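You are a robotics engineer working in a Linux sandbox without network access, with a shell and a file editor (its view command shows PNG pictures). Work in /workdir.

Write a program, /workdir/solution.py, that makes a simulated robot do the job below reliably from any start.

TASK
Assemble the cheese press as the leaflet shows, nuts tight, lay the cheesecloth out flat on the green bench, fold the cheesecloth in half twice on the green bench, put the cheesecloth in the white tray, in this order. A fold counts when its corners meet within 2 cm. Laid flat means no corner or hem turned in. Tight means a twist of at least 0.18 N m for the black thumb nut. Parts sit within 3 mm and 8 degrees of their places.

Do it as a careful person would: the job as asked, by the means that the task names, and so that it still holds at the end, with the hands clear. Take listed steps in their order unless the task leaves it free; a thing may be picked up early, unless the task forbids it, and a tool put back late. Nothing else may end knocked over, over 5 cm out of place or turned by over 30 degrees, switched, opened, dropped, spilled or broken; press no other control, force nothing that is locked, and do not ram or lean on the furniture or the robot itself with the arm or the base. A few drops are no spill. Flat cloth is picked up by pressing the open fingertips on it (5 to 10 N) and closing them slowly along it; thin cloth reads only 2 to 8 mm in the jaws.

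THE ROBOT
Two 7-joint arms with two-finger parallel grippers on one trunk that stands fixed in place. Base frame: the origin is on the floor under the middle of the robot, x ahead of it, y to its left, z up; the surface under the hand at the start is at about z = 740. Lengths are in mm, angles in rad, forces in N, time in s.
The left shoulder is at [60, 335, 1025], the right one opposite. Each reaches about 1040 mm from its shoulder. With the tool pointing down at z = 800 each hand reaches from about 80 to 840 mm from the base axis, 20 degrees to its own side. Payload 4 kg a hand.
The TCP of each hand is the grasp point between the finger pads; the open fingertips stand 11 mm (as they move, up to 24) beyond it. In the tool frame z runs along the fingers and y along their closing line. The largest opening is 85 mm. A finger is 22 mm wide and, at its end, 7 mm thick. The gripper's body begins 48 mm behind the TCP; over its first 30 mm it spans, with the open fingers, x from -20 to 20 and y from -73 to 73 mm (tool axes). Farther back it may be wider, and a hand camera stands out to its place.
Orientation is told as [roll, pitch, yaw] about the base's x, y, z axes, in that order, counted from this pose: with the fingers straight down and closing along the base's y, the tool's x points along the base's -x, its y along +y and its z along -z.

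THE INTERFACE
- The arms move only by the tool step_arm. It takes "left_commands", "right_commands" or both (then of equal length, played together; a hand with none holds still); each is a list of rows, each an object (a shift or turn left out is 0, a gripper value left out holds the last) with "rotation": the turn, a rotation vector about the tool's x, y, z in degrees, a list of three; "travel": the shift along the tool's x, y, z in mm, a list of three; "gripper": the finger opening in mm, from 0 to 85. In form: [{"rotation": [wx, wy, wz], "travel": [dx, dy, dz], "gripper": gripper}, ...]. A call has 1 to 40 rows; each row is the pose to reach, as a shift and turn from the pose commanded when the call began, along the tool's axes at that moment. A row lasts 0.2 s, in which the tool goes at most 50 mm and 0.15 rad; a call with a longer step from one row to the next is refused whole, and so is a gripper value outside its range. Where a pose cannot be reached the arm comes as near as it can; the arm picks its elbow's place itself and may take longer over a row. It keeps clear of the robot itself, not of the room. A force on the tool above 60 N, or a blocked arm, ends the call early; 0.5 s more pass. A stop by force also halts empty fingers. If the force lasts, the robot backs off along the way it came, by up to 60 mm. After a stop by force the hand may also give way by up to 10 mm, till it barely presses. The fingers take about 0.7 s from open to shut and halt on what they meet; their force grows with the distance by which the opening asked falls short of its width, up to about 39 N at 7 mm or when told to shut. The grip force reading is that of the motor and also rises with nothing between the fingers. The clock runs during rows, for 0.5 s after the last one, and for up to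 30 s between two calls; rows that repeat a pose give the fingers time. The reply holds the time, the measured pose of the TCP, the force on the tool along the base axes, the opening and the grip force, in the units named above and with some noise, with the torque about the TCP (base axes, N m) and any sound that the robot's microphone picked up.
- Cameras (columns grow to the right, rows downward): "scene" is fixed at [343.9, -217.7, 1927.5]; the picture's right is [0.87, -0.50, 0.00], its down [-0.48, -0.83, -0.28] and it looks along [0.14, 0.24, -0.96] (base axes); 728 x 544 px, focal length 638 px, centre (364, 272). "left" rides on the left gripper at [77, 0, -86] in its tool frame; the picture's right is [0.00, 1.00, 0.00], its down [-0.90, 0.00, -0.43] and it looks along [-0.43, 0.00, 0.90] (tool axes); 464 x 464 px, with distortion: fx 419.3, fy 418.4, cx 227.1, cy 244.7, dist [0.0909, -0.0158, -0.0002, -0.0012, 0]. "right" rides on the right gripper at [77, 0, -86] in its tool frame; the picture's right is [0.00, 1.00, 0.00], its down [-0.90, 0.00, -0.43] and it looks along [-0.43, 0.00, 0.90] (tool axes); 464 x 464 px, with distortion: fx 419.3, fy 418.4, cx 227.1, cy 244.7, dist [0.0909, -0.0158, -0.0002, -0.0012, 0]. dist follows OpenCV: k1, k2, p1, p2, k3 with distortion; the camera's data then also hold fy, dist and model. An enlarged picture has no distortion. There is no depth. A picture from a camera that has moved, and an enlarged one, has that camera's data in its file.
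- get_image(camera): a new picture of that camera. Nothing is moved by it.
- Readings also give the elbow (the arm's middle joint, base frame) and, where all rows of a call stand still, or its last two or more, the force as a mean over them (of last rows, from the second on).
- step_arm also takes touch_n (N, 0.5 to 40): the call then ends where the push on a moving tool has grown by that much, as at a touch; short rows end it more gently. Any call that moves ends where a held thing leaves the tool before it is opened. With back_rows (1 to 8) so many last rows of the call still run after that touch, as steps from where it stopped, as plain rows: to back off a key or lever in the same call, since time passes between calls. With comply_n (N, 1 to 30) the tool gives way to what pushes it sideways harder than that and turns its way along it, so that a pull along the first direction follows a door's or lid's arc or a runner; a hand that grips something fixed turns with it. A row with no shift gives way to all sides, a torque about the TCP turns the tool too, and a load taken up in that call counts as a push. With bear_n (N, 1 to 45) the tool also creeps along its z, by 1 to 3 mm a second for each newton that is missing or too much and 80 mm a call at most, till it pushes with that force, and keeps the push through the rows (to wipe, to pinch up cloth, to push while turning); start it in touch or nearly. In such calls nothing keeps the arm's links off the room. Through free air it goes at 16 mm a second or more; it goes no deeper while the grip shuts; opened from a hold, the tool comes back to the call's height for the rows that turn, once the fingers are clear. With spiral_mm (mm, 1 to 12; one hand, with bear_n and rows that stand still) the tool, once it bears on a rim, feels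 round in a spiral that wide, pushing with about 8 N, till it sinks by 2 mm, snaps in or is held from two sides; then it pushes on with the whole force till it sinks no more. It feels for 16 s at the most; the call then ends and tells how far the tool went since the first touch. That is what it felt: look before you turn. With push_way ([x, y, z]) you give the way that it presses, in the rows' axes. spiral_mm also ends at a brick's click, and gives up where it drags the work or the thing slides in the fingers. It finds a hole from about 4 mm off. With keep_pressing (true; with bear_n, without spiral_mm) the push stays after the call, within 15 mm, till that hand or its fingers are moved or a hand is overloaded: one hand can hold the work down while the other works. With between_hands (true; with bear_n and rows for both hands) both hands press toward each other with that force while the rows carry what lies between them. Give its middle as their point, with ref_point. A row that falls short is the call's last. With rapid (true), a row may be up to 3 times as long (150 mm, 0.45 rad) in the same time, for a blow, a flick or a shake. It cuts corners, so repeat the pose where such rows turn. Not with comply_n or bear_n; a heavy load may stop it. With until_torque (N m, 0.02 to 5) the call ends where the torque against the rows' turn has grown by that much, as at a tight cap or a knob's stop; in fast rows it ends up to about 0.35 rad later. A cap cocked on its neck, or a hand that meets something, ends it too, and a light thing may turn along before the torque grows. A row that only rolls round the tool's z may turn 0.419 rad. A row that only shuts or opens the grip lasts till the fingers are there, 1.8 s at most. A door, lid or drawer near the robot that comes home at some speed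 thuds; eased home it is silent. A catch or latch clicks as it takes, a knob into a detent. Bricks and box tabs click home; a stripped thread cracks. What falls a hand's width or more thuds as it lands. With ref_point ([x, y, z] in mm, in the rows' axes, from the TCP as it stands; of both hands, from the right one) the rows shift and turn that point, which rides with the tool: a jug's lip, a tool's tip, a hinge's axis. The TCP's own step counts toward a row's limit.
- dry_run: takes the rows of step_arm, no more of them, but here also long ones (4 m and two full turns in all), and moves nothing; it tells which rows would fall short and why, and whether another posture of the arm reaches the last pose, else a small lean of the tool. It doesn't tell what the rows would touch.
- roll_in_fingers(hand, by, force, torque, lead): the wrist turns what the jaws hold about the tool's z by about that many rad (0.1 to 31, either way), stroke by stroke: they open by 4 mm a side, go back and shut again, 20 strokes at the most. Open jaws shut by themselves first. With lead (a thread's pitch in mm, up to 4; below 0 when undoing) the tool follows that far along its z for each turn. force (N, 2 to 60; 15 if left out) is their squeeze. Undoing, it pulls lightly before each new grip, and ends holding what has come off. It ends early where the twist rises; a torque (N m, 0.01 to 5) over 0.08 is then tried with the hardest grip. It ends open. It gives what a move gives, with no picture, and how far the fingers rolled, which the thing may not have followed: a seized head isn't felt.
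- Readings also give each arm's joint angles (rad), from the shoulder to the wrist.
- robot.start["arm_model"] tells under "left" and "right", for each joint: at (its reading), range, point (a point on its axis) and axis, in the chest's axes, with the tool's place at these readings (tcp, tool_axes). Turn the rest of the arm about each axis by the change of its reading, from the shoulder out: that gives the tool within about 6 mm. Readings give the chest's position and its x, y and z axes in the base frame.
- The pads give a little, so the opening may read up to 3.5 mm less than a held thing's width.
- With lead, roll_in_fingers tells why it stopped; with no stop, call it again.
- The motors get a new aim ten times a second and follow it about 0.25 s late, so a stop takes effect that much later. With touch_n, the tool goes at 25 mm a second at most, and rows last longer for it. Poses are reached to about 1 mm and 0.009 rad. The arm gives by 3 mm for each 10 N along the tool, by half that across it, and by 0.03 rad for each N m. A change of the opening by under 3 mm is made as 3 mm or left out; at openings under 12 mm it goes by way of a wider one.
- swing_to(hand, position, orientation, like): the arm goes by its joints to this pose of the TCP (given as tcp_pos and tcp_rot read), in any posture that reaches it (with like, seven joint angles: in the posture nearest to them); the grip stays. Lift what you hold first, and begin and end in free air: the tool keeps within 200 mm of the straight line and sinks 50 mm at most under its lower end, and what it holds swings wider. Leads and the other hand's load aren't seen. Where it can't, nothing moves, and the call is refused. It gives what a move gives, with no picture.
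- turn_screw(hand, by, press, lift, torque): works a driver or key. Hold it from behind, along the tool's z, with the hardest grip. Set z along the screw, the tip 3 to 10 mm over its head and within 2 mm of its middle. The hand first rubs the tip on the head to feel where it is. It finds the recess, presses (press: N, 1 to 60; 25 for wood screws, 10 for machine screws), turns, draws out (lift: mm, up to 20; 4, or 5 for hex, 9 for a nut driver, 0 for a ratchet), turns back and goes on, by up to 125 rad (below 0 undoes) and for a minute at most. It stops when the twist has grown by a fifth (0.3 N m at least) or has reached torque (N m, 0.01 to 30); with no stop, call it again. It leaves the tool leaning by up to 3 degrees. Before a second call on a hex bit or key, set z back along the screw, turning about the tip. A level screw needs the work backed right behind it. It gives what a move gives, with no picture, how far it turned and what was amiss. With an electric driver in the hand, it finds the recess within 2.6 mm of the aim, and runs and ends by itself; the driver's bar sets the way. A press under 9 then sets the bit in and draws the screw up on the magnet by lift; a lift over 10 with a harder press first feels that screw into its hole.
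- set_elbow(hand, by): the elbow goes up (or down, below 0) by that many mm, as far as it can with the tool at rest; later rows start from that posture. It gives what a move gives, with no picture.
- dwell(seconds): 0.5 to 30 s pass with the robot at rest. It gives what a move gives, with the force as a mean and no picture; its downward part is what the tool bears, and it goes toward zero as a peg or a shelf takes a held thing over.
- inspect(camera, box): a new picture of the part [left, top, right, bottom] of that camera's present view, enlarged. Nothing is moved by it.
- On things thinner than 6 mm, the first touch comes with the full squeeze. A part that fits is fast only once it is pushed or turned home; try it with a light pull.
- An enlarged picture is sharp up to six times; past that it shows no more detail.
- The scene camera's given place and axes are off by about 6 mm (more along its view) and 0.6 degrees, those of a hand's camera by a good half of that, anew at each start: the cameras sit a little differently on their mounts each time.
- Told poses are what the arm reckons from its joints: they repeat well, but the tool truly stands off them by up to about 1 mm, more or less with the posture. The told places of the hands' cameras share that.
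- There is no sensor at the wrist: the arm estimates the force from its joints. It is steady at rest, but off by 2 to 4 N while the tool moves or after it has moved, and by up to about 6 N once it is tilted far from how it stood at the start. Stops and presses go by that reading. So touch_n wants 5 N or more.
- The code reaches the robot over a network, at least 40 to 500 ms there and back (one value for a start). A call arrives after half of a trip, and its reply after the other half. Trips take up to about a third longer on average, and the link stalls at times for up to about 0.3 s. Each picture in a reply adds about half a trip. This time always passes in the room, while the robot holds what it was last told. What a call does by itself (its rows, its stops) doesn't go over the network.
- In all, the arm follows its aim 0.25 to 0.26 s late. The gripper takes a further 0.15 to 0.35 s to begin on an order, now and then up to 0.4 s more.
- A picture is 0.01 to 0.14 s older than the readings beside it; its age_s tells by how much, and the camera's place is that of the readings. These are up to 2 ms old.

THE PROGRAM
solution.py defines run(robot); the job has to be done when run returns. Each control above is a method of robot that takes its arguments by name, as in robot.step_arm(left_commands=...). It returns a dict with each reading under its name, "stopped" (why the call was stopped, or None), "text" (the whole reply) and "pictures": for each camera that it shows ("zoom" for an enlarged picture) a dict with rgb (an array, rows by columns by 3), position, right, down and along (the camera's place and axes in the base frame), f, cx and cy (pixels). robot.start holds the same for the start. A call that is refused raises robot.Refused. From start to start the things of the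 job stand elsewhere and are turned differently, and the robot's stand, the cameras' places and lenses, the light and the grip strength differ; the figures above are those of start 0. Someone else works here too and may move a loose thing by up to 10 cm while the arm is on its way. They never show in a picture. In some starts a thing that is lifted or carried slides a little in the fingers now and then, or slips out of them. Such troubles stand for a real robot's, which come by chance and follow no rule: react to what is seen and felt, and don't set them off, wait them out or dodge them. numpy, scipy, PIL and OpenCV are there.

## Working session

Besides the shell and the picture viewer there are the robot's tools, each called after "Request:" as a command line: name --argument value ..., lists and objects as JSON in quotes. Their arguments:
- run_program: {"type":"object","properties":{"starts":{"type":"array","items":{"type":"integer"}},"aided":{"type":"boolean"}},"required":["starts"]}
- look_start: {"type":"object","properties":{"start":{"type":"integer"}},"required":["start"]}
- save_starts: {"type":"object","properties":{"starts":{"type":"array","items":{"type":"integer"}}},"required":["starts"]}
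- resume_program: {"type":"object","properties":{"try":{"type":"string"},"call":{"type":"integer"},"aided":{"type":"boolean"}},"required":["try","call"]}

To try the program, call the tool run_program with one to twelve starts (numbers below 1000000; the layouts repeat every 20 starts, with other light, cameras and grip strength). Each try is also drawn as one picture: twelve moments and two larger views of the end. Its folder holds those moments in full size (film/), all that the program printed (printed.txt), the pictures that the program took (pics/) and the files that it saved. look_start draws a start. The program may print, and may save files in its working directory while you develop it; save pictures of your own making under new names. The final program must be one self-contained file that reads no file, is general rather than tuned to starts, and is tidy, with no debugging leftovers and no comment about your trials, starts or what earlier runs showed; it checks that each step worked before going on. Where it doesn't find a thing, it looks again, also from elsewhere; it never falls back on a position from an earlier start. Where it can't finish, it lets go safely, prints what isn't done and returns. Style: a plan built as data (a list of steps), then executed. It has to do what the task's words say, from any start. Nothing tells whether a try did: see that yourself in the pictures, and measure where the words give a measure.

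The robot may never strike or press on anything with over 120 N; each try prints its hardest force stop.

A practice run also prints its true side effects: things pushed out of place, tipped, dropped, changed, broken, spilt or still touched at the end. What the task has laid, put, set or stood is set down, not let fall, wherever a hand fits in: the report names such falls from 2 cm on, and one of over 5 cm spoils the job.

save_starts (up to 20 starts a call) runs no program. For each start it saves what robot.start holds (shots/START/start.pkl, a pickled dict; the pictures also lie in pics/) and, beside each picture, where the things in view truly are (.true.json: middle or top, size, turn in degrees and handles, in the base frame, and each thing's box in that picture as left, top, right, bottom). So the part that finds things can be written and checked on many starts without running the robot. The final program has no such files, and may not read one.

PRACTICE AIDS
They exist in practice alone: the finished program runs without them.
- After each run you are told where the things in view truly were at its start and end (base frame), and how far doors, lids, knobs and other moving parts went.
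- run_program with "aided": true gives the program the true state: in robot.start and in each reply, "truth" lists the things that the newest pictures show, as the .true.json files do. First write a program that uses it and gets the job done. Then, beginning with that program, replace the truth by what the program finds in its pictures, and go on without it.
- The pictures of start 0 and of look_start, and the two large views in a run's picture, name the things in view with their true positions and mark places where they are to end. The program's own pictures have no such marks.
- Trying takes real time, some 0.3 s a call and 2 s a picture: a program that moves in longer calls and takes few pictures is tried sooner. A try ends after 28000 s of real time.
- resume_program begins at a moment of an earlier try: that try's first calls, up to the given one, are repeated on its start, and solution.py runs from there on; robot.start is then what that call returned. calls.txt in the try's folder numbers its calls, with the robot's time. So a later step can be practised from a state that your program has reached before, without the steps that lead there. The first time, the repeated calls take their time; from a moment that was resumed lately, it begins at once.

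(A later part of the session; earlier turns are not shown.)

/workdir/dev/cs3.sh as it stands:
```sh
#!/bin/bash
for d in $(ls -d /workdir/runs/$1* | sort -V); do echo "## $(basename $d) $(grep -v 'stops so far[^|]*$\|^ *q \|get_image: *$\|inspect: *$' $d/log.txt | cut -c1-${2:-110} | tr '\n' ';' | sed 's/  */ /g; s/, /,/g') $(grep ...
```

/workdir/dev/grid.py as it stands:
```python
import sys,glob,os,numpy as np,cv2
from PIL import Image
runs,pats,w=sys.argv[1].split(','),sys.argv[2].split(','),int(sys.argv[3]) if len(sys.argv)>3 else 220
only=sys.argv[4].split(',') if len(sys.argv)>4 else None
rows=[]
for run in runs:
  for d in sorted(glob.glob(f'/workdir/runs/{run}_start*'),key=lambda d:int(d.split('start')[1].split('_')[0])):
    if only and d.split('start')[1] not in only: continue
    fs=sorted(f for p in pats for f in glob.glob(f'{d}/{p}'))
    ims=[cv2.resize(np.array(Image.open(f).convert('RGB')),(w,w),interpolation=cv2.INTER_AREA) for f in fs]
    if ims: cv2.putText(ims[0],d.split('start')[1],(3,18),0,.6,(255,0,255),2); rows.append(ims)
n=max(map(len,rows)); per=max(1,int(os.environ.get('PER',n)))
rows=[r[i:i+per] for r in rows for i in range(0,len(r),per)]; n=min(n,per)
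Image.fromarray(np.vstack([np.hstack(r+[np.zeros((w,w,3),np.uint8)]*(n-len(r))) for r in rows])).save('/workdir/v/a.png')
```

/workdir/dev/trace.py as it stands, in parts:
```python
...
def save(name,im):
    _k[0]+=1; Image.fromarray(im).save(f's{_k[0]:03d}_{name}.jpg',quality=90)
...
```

```bash
cd /workdir; dev/cs3.sh 058 130; ls runs | sed 's/_start.*//' | uniq -c | tail -14
```

```text
## 058_start18 V ({},{'roll': 0.8,'wait': 5},{'opening': 26,'ease': 14}); cal [2,11] [-3,2] [2,1] [1,3]; b [[-4,8]] [[-1,-8]]; g 1.9 1.9; g 1.9 1.9; e 25 18; cal [-2,2] [-50,156] [2,-1] [0,4];F0 [291,317] K [139,-186,-2] [172,125,-2] [-146,148,-2] [-172,-166,-2] open 1.0; b 19 -4; g 1.9 1.9; g 1.9 1.9;F1 [161,311] miss [6,-15,3] [-35,-12,0]; start x [-79,-86,-52,-85] y [-169,147,159,-153] c [-85,147]; b 24 [[0,-16],[-16,-22]]; g 3.8 1.9; g 3.8 1.9; se [-78,137] K1 [-81,141] K2 [-46,153]; down x [-71,-82,-53,-75] y [127,138,155,117] z [37,1,1,26]; off x [-58,-80,-46,-64] y [147,156,170,139] z [56,1,1,47];F2 [85,113] SPREAD 79/80 x [23,-20,11,-14] y [-48,8,19,21] z [5,1,1,18];TROUBLE the tray was not found; 
## 058_start19 V ({'opening': 56,'ease': 24},{},{'opening': 26,'ease': 14}); cal [-2,1] [-5,1] [2,0] [-1,2]; b [[-2,8]] [[-1,-6]]; g 2.8 3.9; g 2.5 2.0; e 21 17; cal [-2,2] [-3,-2] [0,-6] [-1,1];F0 [310,310] K [163,-159,-2] [161,158,-2] [-156,144,-2] [-152,-161,-2] open 0.99; b 1 4; g 4.8 2.0; g 2.0 2.0;F1 [154,312] miss [-8,2,1] [-2,5,-1]; start x [-78,-74,-73,-70] y [-160,159,154,-162] c [-74,157]; b 29 [[-3,-16],[-1,-8]]; g 3.6 12.0; g 3.6 11.5; se [-72,153] K1 [-77,152] K2 [-76,147]; down x [-68,-78,-76,-63] y [109,154,152,110] z [7,1,2,9]; off x [-70,-77,-74,-62] y [139,166,169,161] z [18,1,1,27];F2 [159,146] SPREAD 12/21 x [1,-5,-2,6] y [-5,-1,2,4] z [20,1,1,17]; b -134; g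 3.9; g 3.1; g 3.1;T [156,152] SPREAD 8/18 x [-1,-3,-1,5] y [-1,-1,0,1] z [23,5,5,21]; 
## 058_start22 V ({},{},{}); cal [-2,0] [-3,-2] [2,0] [-2,1]; b [[-3,8]] [[-2,-4]]; g 2.3 1.7; g 2.3 1.7; e 23 18; cal [-4,-1] [-5,3] [2,-1] [0,1];F0 [309,312] K [155,-159,-2] [169,155,-2] [-150,150,-2] [-155,-162,-1] open 0.98; b 4 0; g 2.3 2.0; g 2.0 2.0;F1 [155,320] miss [3,-7,-3] [-14,-4,1]; start x [-74,-76,-62,-77] y [-160,156,160,-153] c [-76,155]; b 20 [[-4,-16],[-11,-19]]; g 3.6 4.3; g 3.3 2.3; se [-73,142] K1 [-70,147] K2 [-55,148]; down x [-59,-64,-49,-79] y [86,156,156,107] z [4,1,1,15]; off x [-61,-55,-42,-64] y [145,180,177,147] z [45,2,1,36];F2 [168,153] SPREAD 39/39 x [-17,6,20,-10] y [-6,1,2,3] z [4,2,1,11]; b -139; g 10.9; g 10.6; g 10.9;T [171,155] SPREAD 54/54 x [-23,5,22,-4] y [-20,6,10,4] z [5,7,6,20]; 
## 058_start25 V ({'opening': 56,'ease': 24},{'wait': 5},{}); cal [6,6] [-4,0] [-2,0] [-2,4]; b [[-3,4]] [[1,-4]]; g 2.0 2.0; g 2.0 2.0; e 18 14; cal [-5,3] [-3,-2] [-1,-3] [-3,4];F0 [310,309] K [167,-159,-2] [160,157,-2] [-155,145,-2] [-148,-164,-2] open 0.99; b 2 6; g 7.2 3.2; g 2.0 2.4;F1 [148,309] miss [8,4,0] [38,5,0]; start x [-61,-28,-66,-69] y [-159,158,153,-163] c [-68,152]; b 24 [[-4,-4],[0,-12]]; g 8.8 1.6; g 3.2 1.6; se [-72,129] K1 [-36,145] K2 [-73,129]; down x [64,-38,-74,-58] y [71,142,126,93] z [39,2,1,8]; off x [50,-39,-76,-49] y [43,158,143,139] z [30,1,1,18]; #101 step_arm: left hand out of reach,approached as far as the arm can: row 1 (row 1: the arm would meet the other arm; short b; #102 step_arm: left hand out of reach,approached as far as the arm can: row 1 (row 1: the arm would meet the other arm; short b; !! step_arm was refused: row 1 steps farther than a row can; nothing moved;TROUBLE step_arm was refused: row 1 steps farther than a row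 can; nothing moved; #105 step_arm: right hand out of reach,approached as far as the arm can: row 1 (row 1: the arm would meet the other arm; short ; 
## 058_start26 V ({},{'roll': 0.8},{'opening': 38}); cal [11,-6] [-1,0] [2,-1] [0,1]; b [[-2,8]] [[-2,-6]]; g 2.0 2.3; g 2.0 2.0; e 17 18; cal [0,1] [-1,-2] [1,-2] [1,1];F0 [312,313] K [160,-155,-2] [162,160,-2] [-157,149,-2] [-152,-165,-2] open 1.0; b 0 1; g 1.6 2.0; g 1.6 2.0;F1 [152,319] miss [6,-8,-2] [0,-5,1]; start x [-71,-67,-67,-77] y [-162,154,159,-154] c [-66,158]; b 24 [[-4,-16],[-11,-22]]; g 5.9 8.5; g 2.9 7.6; se [-66,158] K1 [-74,143] K2 [-74,148]; down x [-66,-75,-73,-63] y [119,148,156,121] z [9,1,1,12]; off x [-78,-70,-67,-72] y [150,177,184,159] z [10,2,1,16];F2 [158,149] SPREAD 30/34 x [-11,4,9,-1] y [-10,5,13,-8] z [17,2,1,17]; b -120; g 2.9; g 2.3; g 2.3;T [162,153] SPREAD 22/27 x [-10,1,10,-1] y [-5,5,6,-6] z [21,6,6,21]; 
## 058_start32 V ({'opening': 56,'ease': 24},{'roll': 0,'wait': 5},{'opening': 38}); cal [14,-16] [-4,-1] [0,-2] [0,-2]; b [[-1,6]] [[-5,-5]]; g 2.4 1.6; g 2.0 1.6; e 20 19; cal [1,-1] [-3,-2] [-2,-2] [0,-2];F0 [312,311] K [162,-157,5] [166,159,-2] [-153,149,-2] [-152,-161,-1] open 0.99; b 4 3; g 2.0 2.4; g 2.0 2.4;F1 [162,327] miss [41,-22,-2] [-1,-22,1]; start x [-32,-76,-76,-73] y [-175,141,163,-153] c [-78,161]; b 26 [[17,26],[-5,-15]]; g 6.4 2.0; g 4.8 2.0; se [-70,152] K1 [-67,134] K2 [-70,154]; down x [-18,-66,-68,-70] y [120,136,157,117] z [3,1,1,14]; off x [-35,-66,-68,-74] y [144,137,159,154] z [17,2,1,23]; #102 step_arm: stops so far: 1,the hardest at 60 N | stopped in row 4 (left hand): the force on the tool passed its limit at 60;F2 [88,107] SPREAD 37/37 x [20,5,-8,-17] y [9,-16,4,2] z [17,1,1,17]; b -99; g 1.6; #117 step_arm: stops so far: 1,the hardest at 60 N | stopped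 in row 3 (right hand): the held thing left the tool; g 0.0;TROUBLE the right hand does not hold the cloth; 
## 058_start73 V ({},{'roll': 0.4},{}); cal [12,4] [-3,1] [2,-1] [1,2]; b [[-1,8]] [[-2,-7]]; g 3.5 2.0; g 2.0 2.0; e 23 19; cal [-3,1] [-1,-2] [2,-2] [0,2];F0 [310,312] K [161,-156,-2] [162,159,-2] [-157,149,-2] [-152,-164,-2] open 1.0; b 0 2; g 6.5 2.0; g 2.0 2.0;F1 [155,318] miss [3,-4,-2] [18,-2,0]; start x [-70,-57,-75,-73] y [-161,155,157,-157] c [-74,155]; b 26 [[-2,-15],[-6,-18]]; g 3.5 2.8; g 3.5 2.8; se [-77,148] K1 [-63,150] K2 [-78,150]; down x [-78,-67,-82,-82] y [94,153,152,112] z [11,1,1,13]; off x [-86,-66,-79,-90] y [103,166,171,142] z [7,1,1,17];F2 [165,154] SPREAD 29/35 x [-9,16,3,-10] y [-11,2,8,1] z [20,0,1,10]; b -140; g 3.5; g 3.2; g 3.2;T [167,154] SPREAD 24/30 x [-9,12,5,-8] y [-7,3,6,-2] z [23,5,6,17]; 
      1 045
      7 046
      7 047
      7 048
      7 049
      7 050
      7 051
      7 052
      7 053
      7 054
      7 055
      7 056
      7 057
      7 058
```

```bash
cd /workdir; for r in 046 047 048 049 050 051 052 053 054 055 056 057 058; do for d in $(ls -d runs/${r}_* | sort -V); do echo "$(basename $d) $(grep -A6 '^F0' $d/log.txt | grep -v 'stops so far\|^ *q ' | sed 's/ K .*//' | awk '/^F1/{print; exit} {print}' | tr '\n' ';' | sed 's/  */ /g; s/, /,/g' | cut -c1-150)"; done; done | grep F1
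```

```text
056_start74 F0 [309,309]; b [] []; g 2.0 5.2; g 2.0 2.0;F1 [154,313] miss [4,4,0] [3,5,0];
056_start76 F0 [312,313]; b [] []; g 2.1 6.5; g 2.1 2.1;F1 [155,315] miss [17,-2,-1] [-1,-1,1];
056_start94 F0 [310,311]; b [] []; g 1.9 1.9; g 1.9 1.9;F1 [157,315] miss [1,1,-3] [-1,6,-1];
056_start213 F0 [311,313]; b [] []; g 4.0 2.8; g 1.9 1.6;F1 [155,320] miss [4,-13,0] [-3,-7,1];
057_start19 F0 [310,311]; b [] []; g 4.8 5.9; g 2.0 2.0;F1 [156,318] miss [1,-7,-2] [7,-2,0];
057_start25 F0 [311,312]; b [] []; g 4.4 2.0; g 1.6 2.0; !! swing_to was refused: it found no way there; nothing moved;F1 [154,318] miss [-1,-6,-3] [4,-2,0];
057_start26 F0 [312,315]; b [] []; g 4.3 2.0; g 1.6 2.0;F1 [153,320] miss [3,-10,-2] [11,-8,1];
057_start73 F0 [311,311]; b [] []; g 4.8 4.8; g 1.5 2.0;F1 [157,315] miss [2,4,0] [46,2,0];
058_start18 F0 [291,317]; b 19 -4; g 1.9 1.9; g 1.9 1.9;F1 [161,311] miss [6,-15,3] [-35,-12,0];
058_start19 F0 [310,310]; b 1 4; g 4.8 2.0; g 2.0 2.0;F1 [154,312] miss [-8,2,1] [-2,5,-1];
058_start22 F0 [309,312]; b 4 0; g 2.3 2.0; g 2.0 2.0;F1 [155,320] miss [3,-7,-3] [-14,-4,1];
058_start25 F0 [310,309]; b 2 6; g 7.2 3.2; g 2.0 2.4;F1 [148,309] miss [8,4,0] [38,5,0];
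058_start26 F0 [312,313]; b 0 1; g 1.6 2.0; g 1.6 2.0;F1 [152,319] miss [6,-8,-2] [0,-5,1];
058_start32 F0 [312,311]; b 4 3; g 2.0 2.4; g 2.0 2.4;F1 [162,327] miss [41,-22,-2] [-1,-22,1];
058_start73 F0 [310,312]; b 0 2; g 6.5 2.0; g 2.0 2.0;F1 [155,318] miss [3,-4,-2] [18,-2,0];
```

```bash
cd /workdir; grep -n "def fold_once" -A24 dev/old_60_fold.txt; grep -n "def pinch" -A22 dev/old2_50_cloth.txt; ls runs/058_start73 runs/058_start73/film | head -60
```

```text
89:def fold_once(job):
90-    """Hangs the cloth by its middle line, so that the halves fall together, and lays it down away from the robot."""
91-    def line(frame, x, z, roll=0.0, half=130):
92-        return {hand: Nip(frame.place(vec(x, half * side, z)), frame.yaw, -side).pose(hand, -0.55 * roll)
93-                for hand, side in SIDE.items()}
94-
95-    sheet = see_cloth(job)
96-    strip = find_lane(job, 105, 100, 172, STRIP_SPOT)
97-    left, right = (np.mean(sheet.span(0, y), axis=0) for y in (122, -122))
98-    middle = Frame(at_height((left + right) / 2, BENCH + 2), about_z((heading(left - right) - PI / 2 + sheet.frame.yaw) / 2))
99-    pinch(job, {hand: Nip(middle.place(vec(0, 128 * side, 0)), middle.yaw, -side) for hand, side in SIDE.items()}, 48, 8)
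100-    hang, end = CLOTH / 2 - 16, CLOTH / 4 - 24
101-    carry(job, line(middle, 0, 23), line(middle, 0, hang + 49), speed=130)
102-    carry(job, line(strip, end - hang - 85, hang + 51), speed=130, rest=2)
103-    check_holding(job)
104-    carry(job, line(strip, end - hang - 85, hang - 2), line(strip, end - hang - 15, hang - 27),
105-          line(strip, end - 50, 45, 0.7), line(strip, end - 12, 12, 1), line(strip, end, 8, 1), speed=120, rest=1)
106-    ahead, aims = strip.R[:, 0], job.arms.aim
107-    open_along(job, dict.fromkeys(HANDS, ahead + UP * 0.52), 30)
108-    carry(job, *({hand: within_reach(hand, aims[hand].shifted(shift)) for hand in HANDS}
109-                 for shift in (ahead * 14, ahead * 24 + UP * 30)), speed=100)
110-
111-
112-def fold_again(job, opening=44, outside=5, short=38):
113-    """Carries the right end of the strip over onto its left end and smooths it down there."""
156:def pinch(job, nips, opening, force, sweep=False, thickness=0.0, step=6):
157-    """Presses the open fingers on the cloth and shuts them slowly.
158-
159-    With sweep the inner finger stays put. The hand rolls so that it stands higher than the outer one by thickness.
160-    """
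161-    def pose(hand, gap, reach):
162-        shut = nips[hand].moved((gap - opening) / 2 * sweep, thickness / 2).pose(hand, -thickness / (max(gap, 14) + 7))
163-        return shut.shifted(UP * 11 * math.sin(norm(shut.lean)) + shut.frame.R[:, 2] * (TIP - reach))
164-
165-    arms, reach = job.arms, fingertip(opening)
166-    touch = {hand: pose(hand, opening, reach) for hand in nips}
167-    come_over(job, touch, opening)
168-    carry(job, *({hand: touch[hand].shifted(UP * rise) for hand in nips} for rise in (40, 8, 4, 1)), grip=opening)
169-    arms.play({hand: [arms.aim[hand]] * 4 for hand in nips}, bear_n=force)
170-    gaps = [*np.linspace(opening, 14, math.ceil((opening - 14) / step) + 1)[1:], 0, 0, 0, 0]
171-    for _ in range(4):
172-        paths = {hand: [pose(hand, gap, 0.3 * reach + 0.7 * fingertip(gap + step)).shifted(arms.aim[hand].p - touch[hand].p)
173-                        for gap in gaps] for hand in nips}
174-        if not arms.play(paths, gaps, bear_n=force):
175-            break
176-        left = max(arms.gap(hand) for hand in nips)
177-        touch = {hand: pose(hand, left, 0.3 * reach + 0.7 * fingertip(left)) for hand in nips}
178-        gaps = [gap for gap in gaps if gap < left - 3 or gap == 0]
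runs/058_start73:
calls.txt
film
film.png
log.txt
pics
printed.txt
s01_z.pkl
s01_z.png
s02_near.pkl
s02_near.png
s03_z.pkl
s03_z.png
s04_z.pkl
s04_z.png
s05_zF0.pkl
s05_zF0.png
s06_near.pkl
s06_near.png
s07_pinch.pkl
s07_pinch.png
s08_zF1.pkl
s08_zF1.png
s09_pinch.pkl
s09_pinch.png
s10_sight.pkl
s10_sight.png
s11_down.pkl
s11_down.png
s12_off.pkl
s12_off.png
s13_zF2.pkl
s13_zF2.png
s14_zT.pkl
s14_zT.png
solution.py

runs/058_start73/film:
00_0s.png
01_18s.png
02_38s.png
03_61s.png
04_84s.png
05_109s.png
06_122s.png
07_149s.png
08_197s.png
09_237s.png
10_270s.png
11_304s.png
```

```bash
cd /workdir; for r in 040 041 042 043 044 045 046 047 048 049 050 051 052 053 054 055 056; do for d in $(ls -d runs/${r}_* | sort -V); do l=$(grep '^F1' $d/log.txt | head -1 | sed 's/  */ /g; s/, /,/g' | cut -c1-70); [ -n "$l" ] && echo "$(basename $d) $l"; done; done; PER=4 python3 dev/grid.py 058 '*zF1.png' 380
```

```text
046_start73 F1 [157,317] miss [0,1,-1] [1,4,0]
046_start93 F1 [154,316] miss [1,-2,-1] [1,-1,0]
046_start113 F1 [153,318] miss [-8,-13,-14] [-1,-2,0]
046_start133 F1 [155,324] miss [5,-14,-2] [-9,-31,1]
046_start173 F1 [152,319] miss [5,-10,-1] [0,-10,1]
046_start193 F1 [164,321] miss [40,-14,-10] [14,-12,-1]
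047_start74 F1 [156,316] miss [-2,-1,-2] [6,5,0]
047_start89 F1 [156,319] miss [4,-8,-2] [-19,-4,1]
047_start94 F1 [156,315] miss [2,1,-3] [12,3,0]
047_start109 F1 [149,275] miss [7,-3,0] [37,7,1]
047_start213 F1 [157,317] miss [2,0,-2] [1,3,-1]
047_start233 F1 [158,317] miss [1,-1,-2] [1,4,0]
047_start253 F1 [156,315] miss [3,0,-2] [1,3,-1]
048_start74 F1 [154,316] miss [7,-4,-2] [-2,0,-1]
048_start76 F1 [156,314] miss [1,0,-1] [2,-2,0]
048_start94 F1 [157,316] miss [2,4,-2] [2,6,0]
048_start173 F1 [156,315] miss [-1,1,-1] [1,3,0]
048_start213 F1 [157,317] miss [3,-2,-2] [0,3,-1]
048_start233 F1 [157,316] miss [2,1,-2] [1,7,0]
048_start253 F1 [152,322] miss [6,-12,-1] [-2,-9,1]
049_start74 F1 [156,316] miss [-4,0,-9] [1,6,0]
049_start76 F1 [158,318] miss [2,-1,-1] [0,1,-1]
049_start94 F1 [156,323] miss [1,-13,-2] [-11,-9,1]
049_start173 F1 [152,321] miss [5,-13,-3] [-3,-11,1]
049_start213 F1 [157,317] miss [4,-2,-2] [-2,1,-1]
049_start233 F1 [157,317] miss [0,0,-1] [1,4,-1]
049_start253 F1 [155,317] miss [3,-2,-2] [3,1,0]
050_start74 F1 [159,318] miss [68,-21,1] [-1,-18,1]
050_start76 F1 [158,316] miss [1,3,-1] [1,5,-1]
050_start94 F1 [157,317] miss [-1,1,-2] [1,5,0]
050_start173 F1 [154,319] miss [1,-8,-1] [20,-8,1]
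050_start213 F1 [157,316] miss [4,0,-2] [1,5,-1]
050_start233 F1 [157,316] miss [1,-1,-3] [2,6,0]
050_start253 F1 [156,318] miss [0,-2,-1] [-1,-2,0]
051_start74 F1 [156,316] miss [-1,2,0] [2,6,0]
051_start76 F1 [158,317] miss [-1,4,-1] [0,4,0]
051_start94 F1 [157,317] miss [3,0,-4] [-1,3,-1]
051_start173 F1 [154,324] miss [6,-17,-2] [-10,-15,1]
051_start213 F1 [156,316] miss [4,-3,-1] [-1,3,-1]
051_start233 F1 [155,316] miss [-8,-8,-13] [7,4,0]
051_start253 F1 [155,317] miss [2,-3,-1] [0,0,-1]
052_start74 F1 [156,317] miss [0,-2,-1] [9,0,-1]
052_start76 F1 [158,316] miss [-3,3,0] [2,6,0]
052_start94 F1 [157,317] miss [0,1,-3] [1,6,-1]
052_start193 F1 [156,316] miss [2,-6,-13] [-4,4,-1]
052_start213 F1 [153,325] miss [-3,-20,-15] [4,-11,1]
052_start233 F1 [155,316] miss [1,1,0] [23,-3,0]
052_start253 F1 [152,321] miss [1,-15,-10] [0,-9,1]
053_start74 F1 [156,320] miss [4,-6,0] [0,-7,1]
053_start76 F1 [165,316] miss [1,12,0] [32,9,-7]
053_start94 F1 [156,319] miss [6,-5,-1] [0,-5,1]
053_start233 F1 [156,319] miss [9,-4,0] [1,-11,1]
053_start253 F1 [154,315] miss [-2,-5,-1] [0,-3,0]
054_start74 F1 [154,316] miss [1,-5,10] [6,-10,16]
054_start94 F1 [164,318] miss [16,-4,8] [25,-10,18]
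054_start193 F1 [168,319] miss [26,-7,7] [21,-15,14]
054_start213 F1 [157,317] miss [3,-1,13] [12,-5,16]
054_start233 F1 [159,318] miss [10,-5,12] [10,-9,15]
054_start253 F1 [157,315] miss [4,-1,3] [11,-11,16]
055_start74 F1 [156,316] miss [1,1,0] [3,5,0]
055_start76 F1 [158,318] miss [3,-1,-1] [4,2,0]
055_start94 F1 [156,327] miss [7,-20,1] [-19,-14,1]
055_start193 F1 [153,311] miss [4,1,0] [19,-51,0]
055_start213 F1 [157,315] miss [-11,-8,-12] [-1,5,-1]
055_start233 F1 [157,317] miss [1,0,-1] [-1,5,-1]
055_start253 F1 [156,318] miss [3,-3,-1] [0,-2,0]
056_start60 F1 [167,323] miss [37,-17,-1] [-2,-14,0]
056_start63 F1 [157,317] miss [1,3,-2] [2,3,0]
056_start74 F1 [154,313] miss [4,4,0] [3,5,0]
056_start76 F1 [155,315] miss [17,-2,-1] [-1,-1,1]
056_start94 F1 [157,315] miss [1,1,-3] [-1,6,-1]
056_start213 F1 [155,320] miss [4,-13,0] [-3,-7,1]
```

View /workdir/v/a.png

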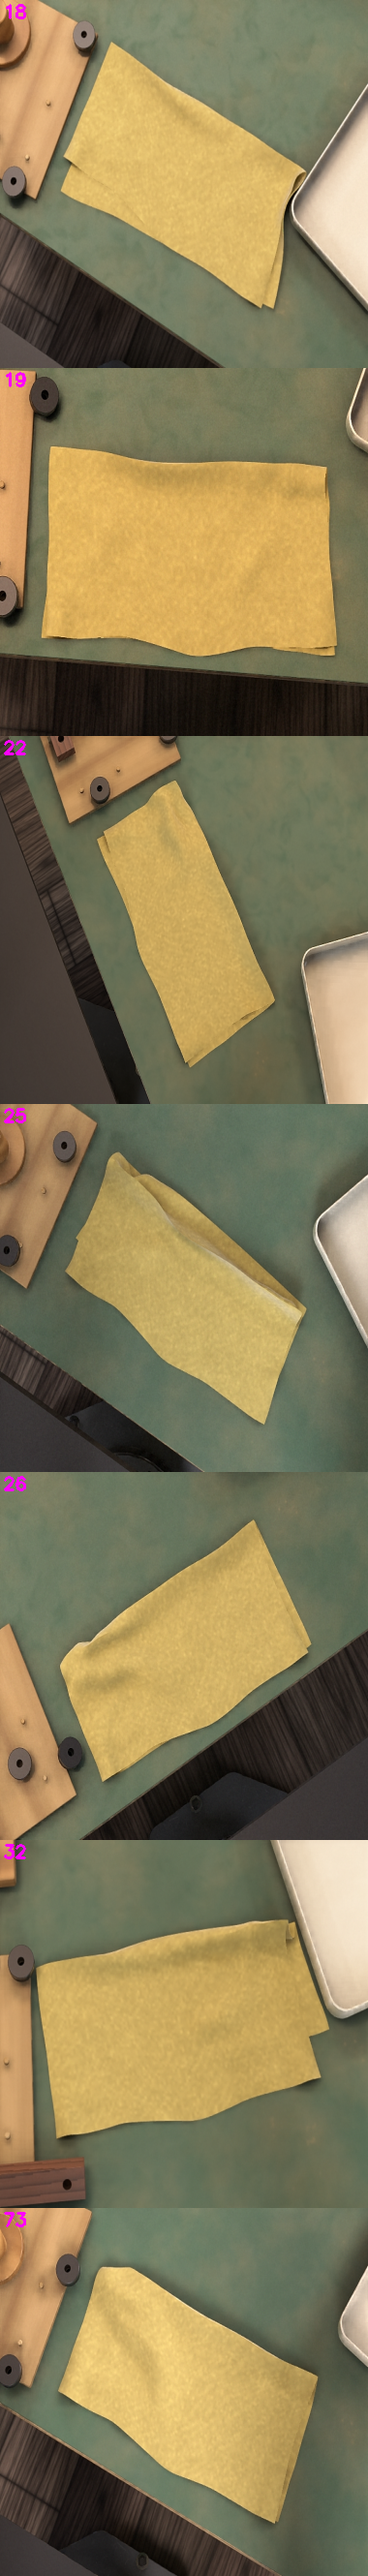

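```bash
cd /workdir; python3 - <<'E'
from PIL import Image
import glob
fs=sorted(glob.glob('runs/058_start*/s07_pinch.png'))
W=Image.new('RGB',(4*464,2*464))
from PIL import ImageDraw
for i,f in enumerate(fs):
    im=Image.open(f).convert('RGB'); ImageDraw.Draw(im).text((5,5),f.split('/')[1],fill=(255,0,255)); W.paste(im,((i%4)*464,(i//4)*464))
W.save('v/a.png')
E
grep -h "^VAR" dev/main_c*.py | cut -c1-220
```

```text
VAR={175:("side",0,2),47:("side",0,1),195:("end",14,2),67:("end",14,1),41:("end",14,2),215:("end",30,1),87:("end",30,2)}
VAR={235:("left",0,0,A),63:("left",10,1,A),76:("right",10,0,A),54:("right",0,1,B),50:("left",10,0,B),53:("right",10,1,A),69:("right",0,0,B)}
VAR=dict(zip(range(73,200,20),'abcdefg'))
VAR=dict(zip((213,233,253,74,94,89,109),[(13,8,48,'R1'),(13,20,48,'E1'),(13,35,48,'R1'),(26,20,48,'E2'),(7,20,48,'E1'),(13,20,80,'E2'),(26,8,48,'P2')]))
VAR=dict(zip((213,233,253,74,94,193,76),[(30,48,3,40),(30,48,3,80),(30,48,20,60),(22,48,10,80),(38,48,10,60),(22,40,40,60),(30,40,10,100)]))
VAR=dict(zip((213,233,253,74,94,193,76),[((3,0),(34,142),(7,0),None),((12,0),(34,142),(13,0),78),((5,.55),(34,142),(7,.5),45),((12,0),(48,143),(7,.5),None),((5,.55),(34,128),(13,0),78),((5,.55),(70,142),(7,0),45),((3,0,5
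VAR=dict(zip((213,233,253,74,94,193,76),[(3,(0,0),('left',0,0)),(1,(-3,0),('right',-3,0)),(3,(3,0),('right',3,0)),(0,(0,.6),('left',0,.6)),(3,(-3,.6),('right',-3,.6)),(8,(6,.6),('left',6,.6)),(0,(0,0,30),('right',0,0,32)
VAR=dict(zip((213,233,253,74,94,193,76),[(('right',16),{},'own'),(('right',42),{},'own'),(('right',60),{'single':True},'own'),(('left',16),{},'flip'),(('left',42),{},'centre'),(('right',16),{},'centre'),(('left',72),{'si
```

View /workdir/v/a.png

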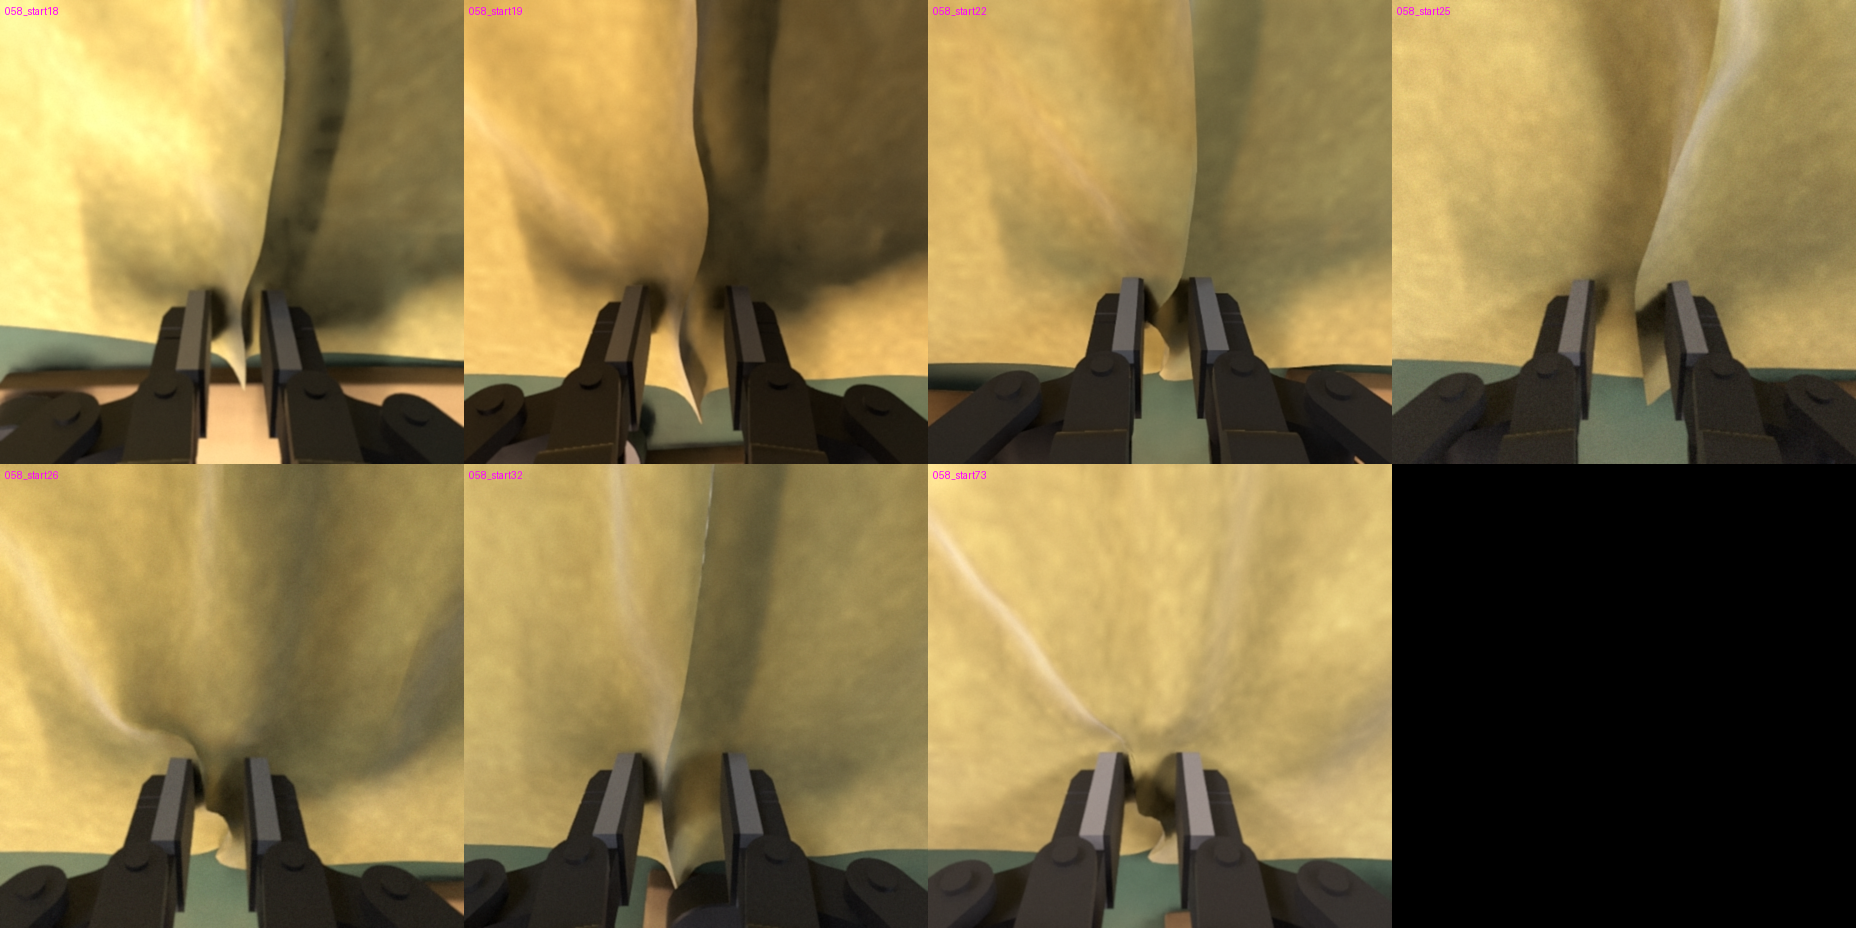

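```bash
cd /workdir; for r in 055 056; do for d in $(ls -d runs/${r}_* | sort -V); do echo "$(basename $d) $(grep '^V' $d/log.txt) $(sed -n '/^F1/,$p' $d/log.txt | grep -v 'stops so far\|^ *q ' | cut -c1-110| tr '\n' ';' | sed 's/  */ /g; s/, /,/g' | cut -c1-520)"; done; done; sed -n '112,150p' dev/old_60_fold.txt
```

```text
055_start74 V (('left', 16), {}, 'flip') F1 [156,316] miss [1,1,0] [3,5,0]; g 6.8 3.6; g 3.2 2.3; down x [-81,-68,-70,-73] y [102,162,158,117] z [4,1,1,13]; off x [-82,-67,-68,-76] y [130,163,161,143] z [26,1,1,20]; iron x [-75,-64,-65,-73] y [177,173,172,176] z [7,1,1,7];F2 [165,152] SPREAD 12/13 x [-6,5,4,-4] y [2,-1,-2,1] z [7,1,1,7]; b []; g 4.3; g 2.3; h x [-23,-11,-5,-23] y [14,3,29,24] z [48,47,58,52]; g 2.3; laid x [9,54,72,29] y [-62,-93,-56,-43] z [5,5,20,5];TRAY [158,165] SPREAD 69/69 x [-34,18,33,-17] y [-3,-32,7,28] z [5,5,12,5];
055_start76 V (('left', 72), {'single': True}, 'flip') F1 [158,318] miss [3,-1,-1] [4,2,0]; g 3.6; g 3.1; down x [-59,-70,-76,-54] y [87,163,162,150] z [22,1,1,17]; off x [-76,-70,-75,-59] y [139,166,165,157] z [38,1,1,14]; iron x [-79,-70,-74,-58] y [167,178,177,169] z [11,1,1,14]; iron2 x [-80,-67,-71,-55] y [175,184,184,176] z [8,1,1,14];F2 [164,158] SPREAD 25/26 x [-12,1,-3,13] y [-6,5,4,-3] z [8,1,1,14]; b []; g 3.1; g 2.9; h x [-38,-20,-17,-27] y [31,14,15,37] z [70,54,55,74]; g 2.9; laid x [-59,17,44,-20] y [-58,-112,-83,-33] z [5,5,11,5];TRAY [150,150] SPREAD 1
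055_start94 V (('left', 42), {}, 'centre') F1 [156,327] miss [7,-20,1] [-19,-14,1]; g 11.2 4.8; g 10.9 2.6; down x [-75,-77,-59,-73] y [107,162,175,122] z [16,2,1,40]; off x [-82,-78,-62,-81] y [144,165,179,155] z [19,3,1,9]; iron x [-82,-74,-56,-80] y [174,179,194,169] z [18,3,1,6]; iron2 x [-79,-71,-54,-78] y [179,184,197,174] z [19,3,1,6];F2 [161,160] SPREAD 33/36 x [-8,-1,17,-8] y [-4,0,13,-9] z [19,3,1,6]; b []; g 2.9; g 2.9; h x [-50,-49,-30,-54] y [39,-32,-31,-2] z [56,42,47,59]; g 2.6; laid x [-64,-116,-110,-108] y [75,-16,26,-2] z [5,29,5,22];TRAY 
055_start193 V (('right', 16), {}, 'centre') F1 [153,311] miss [4,1,0] [19,-51,0]; g 2.2 5.9; g 2.2 1.9; down x [-76,-32,-71,-79] y [-165,-56,-117,-164] z [1,14,2,1]; off x [-75,-34,-66,-77] y [-169,-60,-103,-170] z [1,19,3,1]; iron x [-64,-34,-59,-66] y [-193,-83,-127,-194] z [1,20,9,2];F2 [158,149] SPREAD 116/117 x [-10,25,-2,-12] y [-43,65,22,-44] z [1,20,8,2]; b []; g 4.4; g 3.3; h x [-43,-42,-35,-47] y [21,-13,-20,21] z [52,85,67,60]; g 3.3; laid x [-116,-82,-80,-117] y [-30,-49,-70,-27] z [21,9,11,24];TRAY [161,160] SPREAD 56/57 x [-18,17,20,-19] y [13,
055_start213 V (('right', 16), {}, 'own') F1 [157,315] miss [-11,-8,-12] [-1,5,-1]; g 8.4 3.7; g 8.1 3.7; down x [-73,-66,-67,-62] y [-154,-120,-119,-147] z [1,5,5,10]; off x [-73,-61,-63,-55] y [-155,-121,-121,-146] z [1,23,24,2]; iron x [-75,-69,-69,-57] y [-166,-154,-158,-155] z [1,18,17,2];F2 [158,154] SPREAD 21/22 x [-7,-2,-2,10] y [-8,4,0,4] z [1,18,17,2]; b [[-1,1],[-13,-4],[-10,-1],[-21,4]]; g 7.1; g 3.1; h x [-89,17,20,22] y [-57,17,12,11] z [12,263,256,235]; g 3.1; laid x [-70,-49,-44,-53] y [-59,-47,-52,-54] z [5,37,31,5];TRAY [152,157] SPREAD 1
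055_start233 V (('right', 42), {}, 'own') F1 [157,317] miss [1,0,-1] [-1,5,-1]; g 6.5 3.6; g 3.2 3.2; down x [-64,-70,-71,-64] y [-159,-113,-114,-159] z [1,8,9,2]; off x [-61,-70,-71,-62] y [-170,-141,-142,-170] z [1,22,21,1]; iron x [-63,-73,-73,-64] y [-178,-161,-161,-178] z [1,23,18,2]; iron2 x [-60,-71,-71,-61] y [-184,-171,-172,-185] z [1,21,15,2];F2 [161,153] SPREAD 17/26 x [5,-5,-5,4] y [-6,7,6,-7] z [1,21,15,2]; b [[-2,0],[-4,-17],[-3,-16],[0,0]]; g 2.9; g 2.9; h x [-89,11,9,22] y [-33,26,26,14] z [4,274,261,235]; g 2.9; laid x [-99,-59,-62,-48] y 
055_start253 V (('right', 60), {'single': True}, 'own') F1 [156,318] miss [3,-3,-1] [0,-2,0]; g 4.8; g 1.9; down x [-75,-60,-69,-78] y [-165,-114,-112,-164] z [2,15,13,2]; off x [-76,-48,-72,-79] y [-182,-135,-150,-180] z [1,31,24,2]; iron x [-73,-52,-47,-77] y [-187,-154,-195,-184] z [1,28,12,3]; iron2 x [-71,-54,-46,-75] y [-191,-173,-200,-189] z [1,10,12,2];F2 [156,162] SPREAD 31/33 x [-10,9,14,-14] y [-2,14,-13,1] z [1,10,12,2]; b [[-1,3],[-26,5],[-10,28],[0,-2]]; g 3.1; g 3.1; h x [-91,18,33,14] y [-56,17,10,20] z [3,250,265,235]; g 3.1; laid x [-100,-46,-34,-52] y
056_start60 V {} F1 [167,323] miss [37,-17,-1] [-2,-14,0]; b [] [[9,11],[-8,-26]]; g 5.2 2.0; S 326/326 z [1,1,2,0]; g 2.9 2.0; S 171/172 z [19,1,2,37];F2 [168,154] SPREAD 161/161 x [101,-30,-31,-41] y [-53,6,25,22] z [8,1,1,11]; b []; g 11.2; S 161/161 z [7,1,1,11]; g 11.2; S 109/110 z [27,1,3,14]; g 10.8; S 28/31 z [18,5,7,18];T [171,157] SPREAD 30/32 x [20,-8,-4,-8] y [2,-9,7,0] z [18,5,7,18];
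056_start63 V {'force': 9} F1 [157,317] miss [1,3,-2] [2,3,0]; b [] [[-9,-17],[-6,-18]]; g 5.9 4.0; S 276/276 z [1,1,1,2]; g 3.6 3.6; S 67/73 z [29,1,1,29];F2 [167,151] SPREAD 23/26 x [-12,8,6,-2] y [-8,4,4,0] z [13,1,1,12]; b []; g 9.9; S 24/26 z [13,1,1,12]; g 2.6; S 25/28 z [13,1,1,12]; g 3.6; S 32/34 z [18,5,6,20];T [170,152] SPREAD 32/34 x [-16,8,9,-2] y [-13,8,6,-1] z [18,5,6,20];
056_start74 V {} F1 [154,313] miss [4,4,0] [3,5,0]; b [] [[-4,-12],[0,-16]]; g 5.6 7.9; S 277/277 z [1,1,1,3]; g 2.3 2.9; S 64/71 z [32,1,1,33]; !! swing_to was refused: it found no way there; nothing moved;F2 [156,151] SPREAD 30/37 x [13,-5,-11,4] y [-10,8,8,-5] z [25,1,3,30]; b []; g 2.9; S 25/38 z [31,1,3,35]; g 2.9; S 30/35 z [18,2,1,18]; g 2.9; S 34/39 z [23,5,5,22];T [154,158] SPREAD 34/38 x [2,1,-4,1] y [-18,16,16,-14] z [22,5,5,22];
056_start76 V {'opening': 30, 'height': 85} F1 [155,315] miss [17,-2,-1] [-1,-1,1]; b [] [[0,5],[-2,-12]]; g 10.9 9.6; S 277/277 z [0,2,1,0]; g 3.9 9.6; S 145/145 z [12,1,1,25];F2 [160,143] SPREAD 30/38 x [21,-8,-7,-7] y [2,-4,2,1] z [25,1,1,28]; b []; g 12.0; S 25/37 z [29,1,1,28]; g 11.7; S 26/30 z [16,1,1,21]; g 9.6; S 17/22 z [20,5,5,22];T [157,154] SPREAD 17/22 x [12,-4,-3,-5] y [-2,-1,2,0] z [20,5,5,22];
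056_start94 V {'height': 58} F1 [157,315] miss [1,1,-3] [-1,6,-1]; b [] [[-6,-17],[-5,-18]]; g 7.7 4.5; S 274/274 z [0,1,2,8]; g 4.8 2.6; S 64/73 z [20,1,2,37];F2 [163,153] SPREAD 6/18 x [0,2,1,-3] y [-1,3,0,-1] z [18,1,1,16]; b []; g 11.2; S 6/18 z [18,1,1,17]; g 8.0; S 11/21 z [19,1,1,17]; g 2.9; S 19/27 z [25,5,6,20];T [164,152] SPREAD 19/27 x [-10,5,5,0] y [-9,2,3,5] z [25,5,5,20];
056_start213 V {} F1 [155,320] miss [4,-13,0] [-3,-7,1]; b [] [[-2,-15],[-15,-19]]; g 3.1 4.0; S 279/279 z [0,2,1,6]; g 3.1 4.0; S 80/87 z [30,2,1,36];F2 [158,161] SPREAD 22/22 x [10,-10,-7,8] y [0,-1,9,-7] z [12,2,1,6]; b []; g 3.1; S 21/21 z [12,2,1,7]; g 2.8; S 23/24 z [11,2,1,8]; g 2.8; S 30/32 z [18,5,6,14];T [156,165] SPREAD 30/32 x [0,-6,1,5] y [-10,13,12,-15] z [17,5,6,14];
056_start233 V {'opening': 30} 
def fold_again(job, opening=44, outside=5, short=38):
    """Carries the right end of the strip over onto its left end and smooths it down there."""
    def end(far, near):
        inward = unit(near - far)
        return {"left": Nip(at_height(far + inward * 18, BENCH), sheet.frame.yaw - PI / 2, 1, 0.2),
                "right": Nip(at_height(near - inward * 16, BENCH), sheet.frame.yaw - PI / 2, 1, -0.28)}

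    def stage(share, up):
        return posed({hand: held[hand].toward(goals[hand].moved(short), share) for hand in HANDS}, up=up)

    sheet = see_cloth(job)
    far_right, far_left, near_left, near_right = sheet.corners
    goals = end(far_left, near_left)
    held = scoop(job, end(far_right, near_right), opening, force=18, outside=outside, thickness=1.0)
    way = norm(goals["left"].point - held["left"].point) - short
    carry(job, stage(0.04, 18), stage(0.42, 0.42 * way), stage(0.58, 0.42 * way), stage(0.88, 12 + 0.12 * way), speed=110)
    check_holding(job)
    carry(job, stage(1, 12), speed=60, rest=1)
    open_along(job, dict.fromkeys(HANDS, sheet.frame.R[:, 1]), 40)
    lift_off(job)
    behind = {hand: Nip(goal.point, goal.out + PI, -goal.camera, goal.splay).moved(-52) for hand, goal in goals.items()}
    carry(job, {hand: nip.moved(up=37).opened(hand, 0) for hand, nip in behind.items()}, grip=0, rest=3)
    carry(job, *({hand: nip.moved(up=up).opened(hand, 0) for hand, nip in behind.items()} for up in (13, 7, 4)), speed=100)
    wipe_outward(job, behind, 0, 44)


def put_in_tray(job, opening=44, force=16, thickness=2.5, height=72):
    """Takes the folded cloth by its spine and draws it over the tray's rim, so that its layers trail in order."""
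    def place(x, z):
        return {"right": Nip(tray.p + along(way) * x + UP * z, way, 1).pose("right")}

    sheet = see_cloth(job)
    tray = see_tray(job)
    spine = Nip(at_height(sheet.span(1, 0)[0], BENCH), sheet.frame.yaw - PI / 2, 1)
    way = nearest_yaw(tray.yaw, (spine.out + heading(tray.p - spine.point)) / 2, PI / 2)
    held = scoop(job, {"right": spine}, opening, force, outside=5, thickness=thickness)
    carry(job, posed(held, 12, 22), posed(held, 45, height), speed=70)
    check_holding(job, held)
    carry(job, place(-150, height), place(-70, height), place(0, height - 12), place(35, 30), place(45, 14), speed=80, rest=1)
```

```bash
cd /workdir; ls runs/056_start63 runs/055_start74 | tr '\n' ' '; python3 - <<'E'
from PIL import Image, ImageDraw
import glob
fs=[]
for n in ('058_start19','058_start22','058_start26','058_start73','056_start63','056_start74','056_start94','056_start213'):
    fs+=sorted(glob.glob(f'runs/{n}/s*zF2.png'))[:1]
W=Image.new('RGB',(4*470,2*470))
for i,f in enumerate(fs):
    im=Image.open(f).convert('RGB').resize((470,470)); ImageDraw.Draw(im).text((5,5),f.split('/')[1],fill=(255,0,255)); W.paste(im,((i%4)*470,(i//4)*470))
W.save('v/a.png')
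E
```

```text
runs/055_start74: calls.txt film film.png log.txt pics printed.txt s01_z.png s02_s.png s03_z.png s04_z.png s05_hg.png s06_hang.png s07_z.png s08_g.png s09_down.png s10_off.png s11_iron.png s12_z.png s13_t.png s14_h.png s15_laid.png s16_z.png solution.py  runs/056_start63: calls.txt film film.png log.txt pics printed.txt s01_tray.pkl s01_tray.png s02_z.pkl s02_z.png s03_z.pkl s03_z.png s04_z.pkl s04_z.png s05_zF0.pkl s05_zF0.png s06_zF1.pkl s06_zF1.png s07_hold.pkl s07_hold.png s08_hold.pkl s08_hold.png s09_zF2.pkl s09_zF2.png s10_hold.pkl s10_hold.png s11_hold.pkl s11_hold.png s12_hold.pkl s12_hold.png s13_zT.pkl s13_zT.png solution.py 
```

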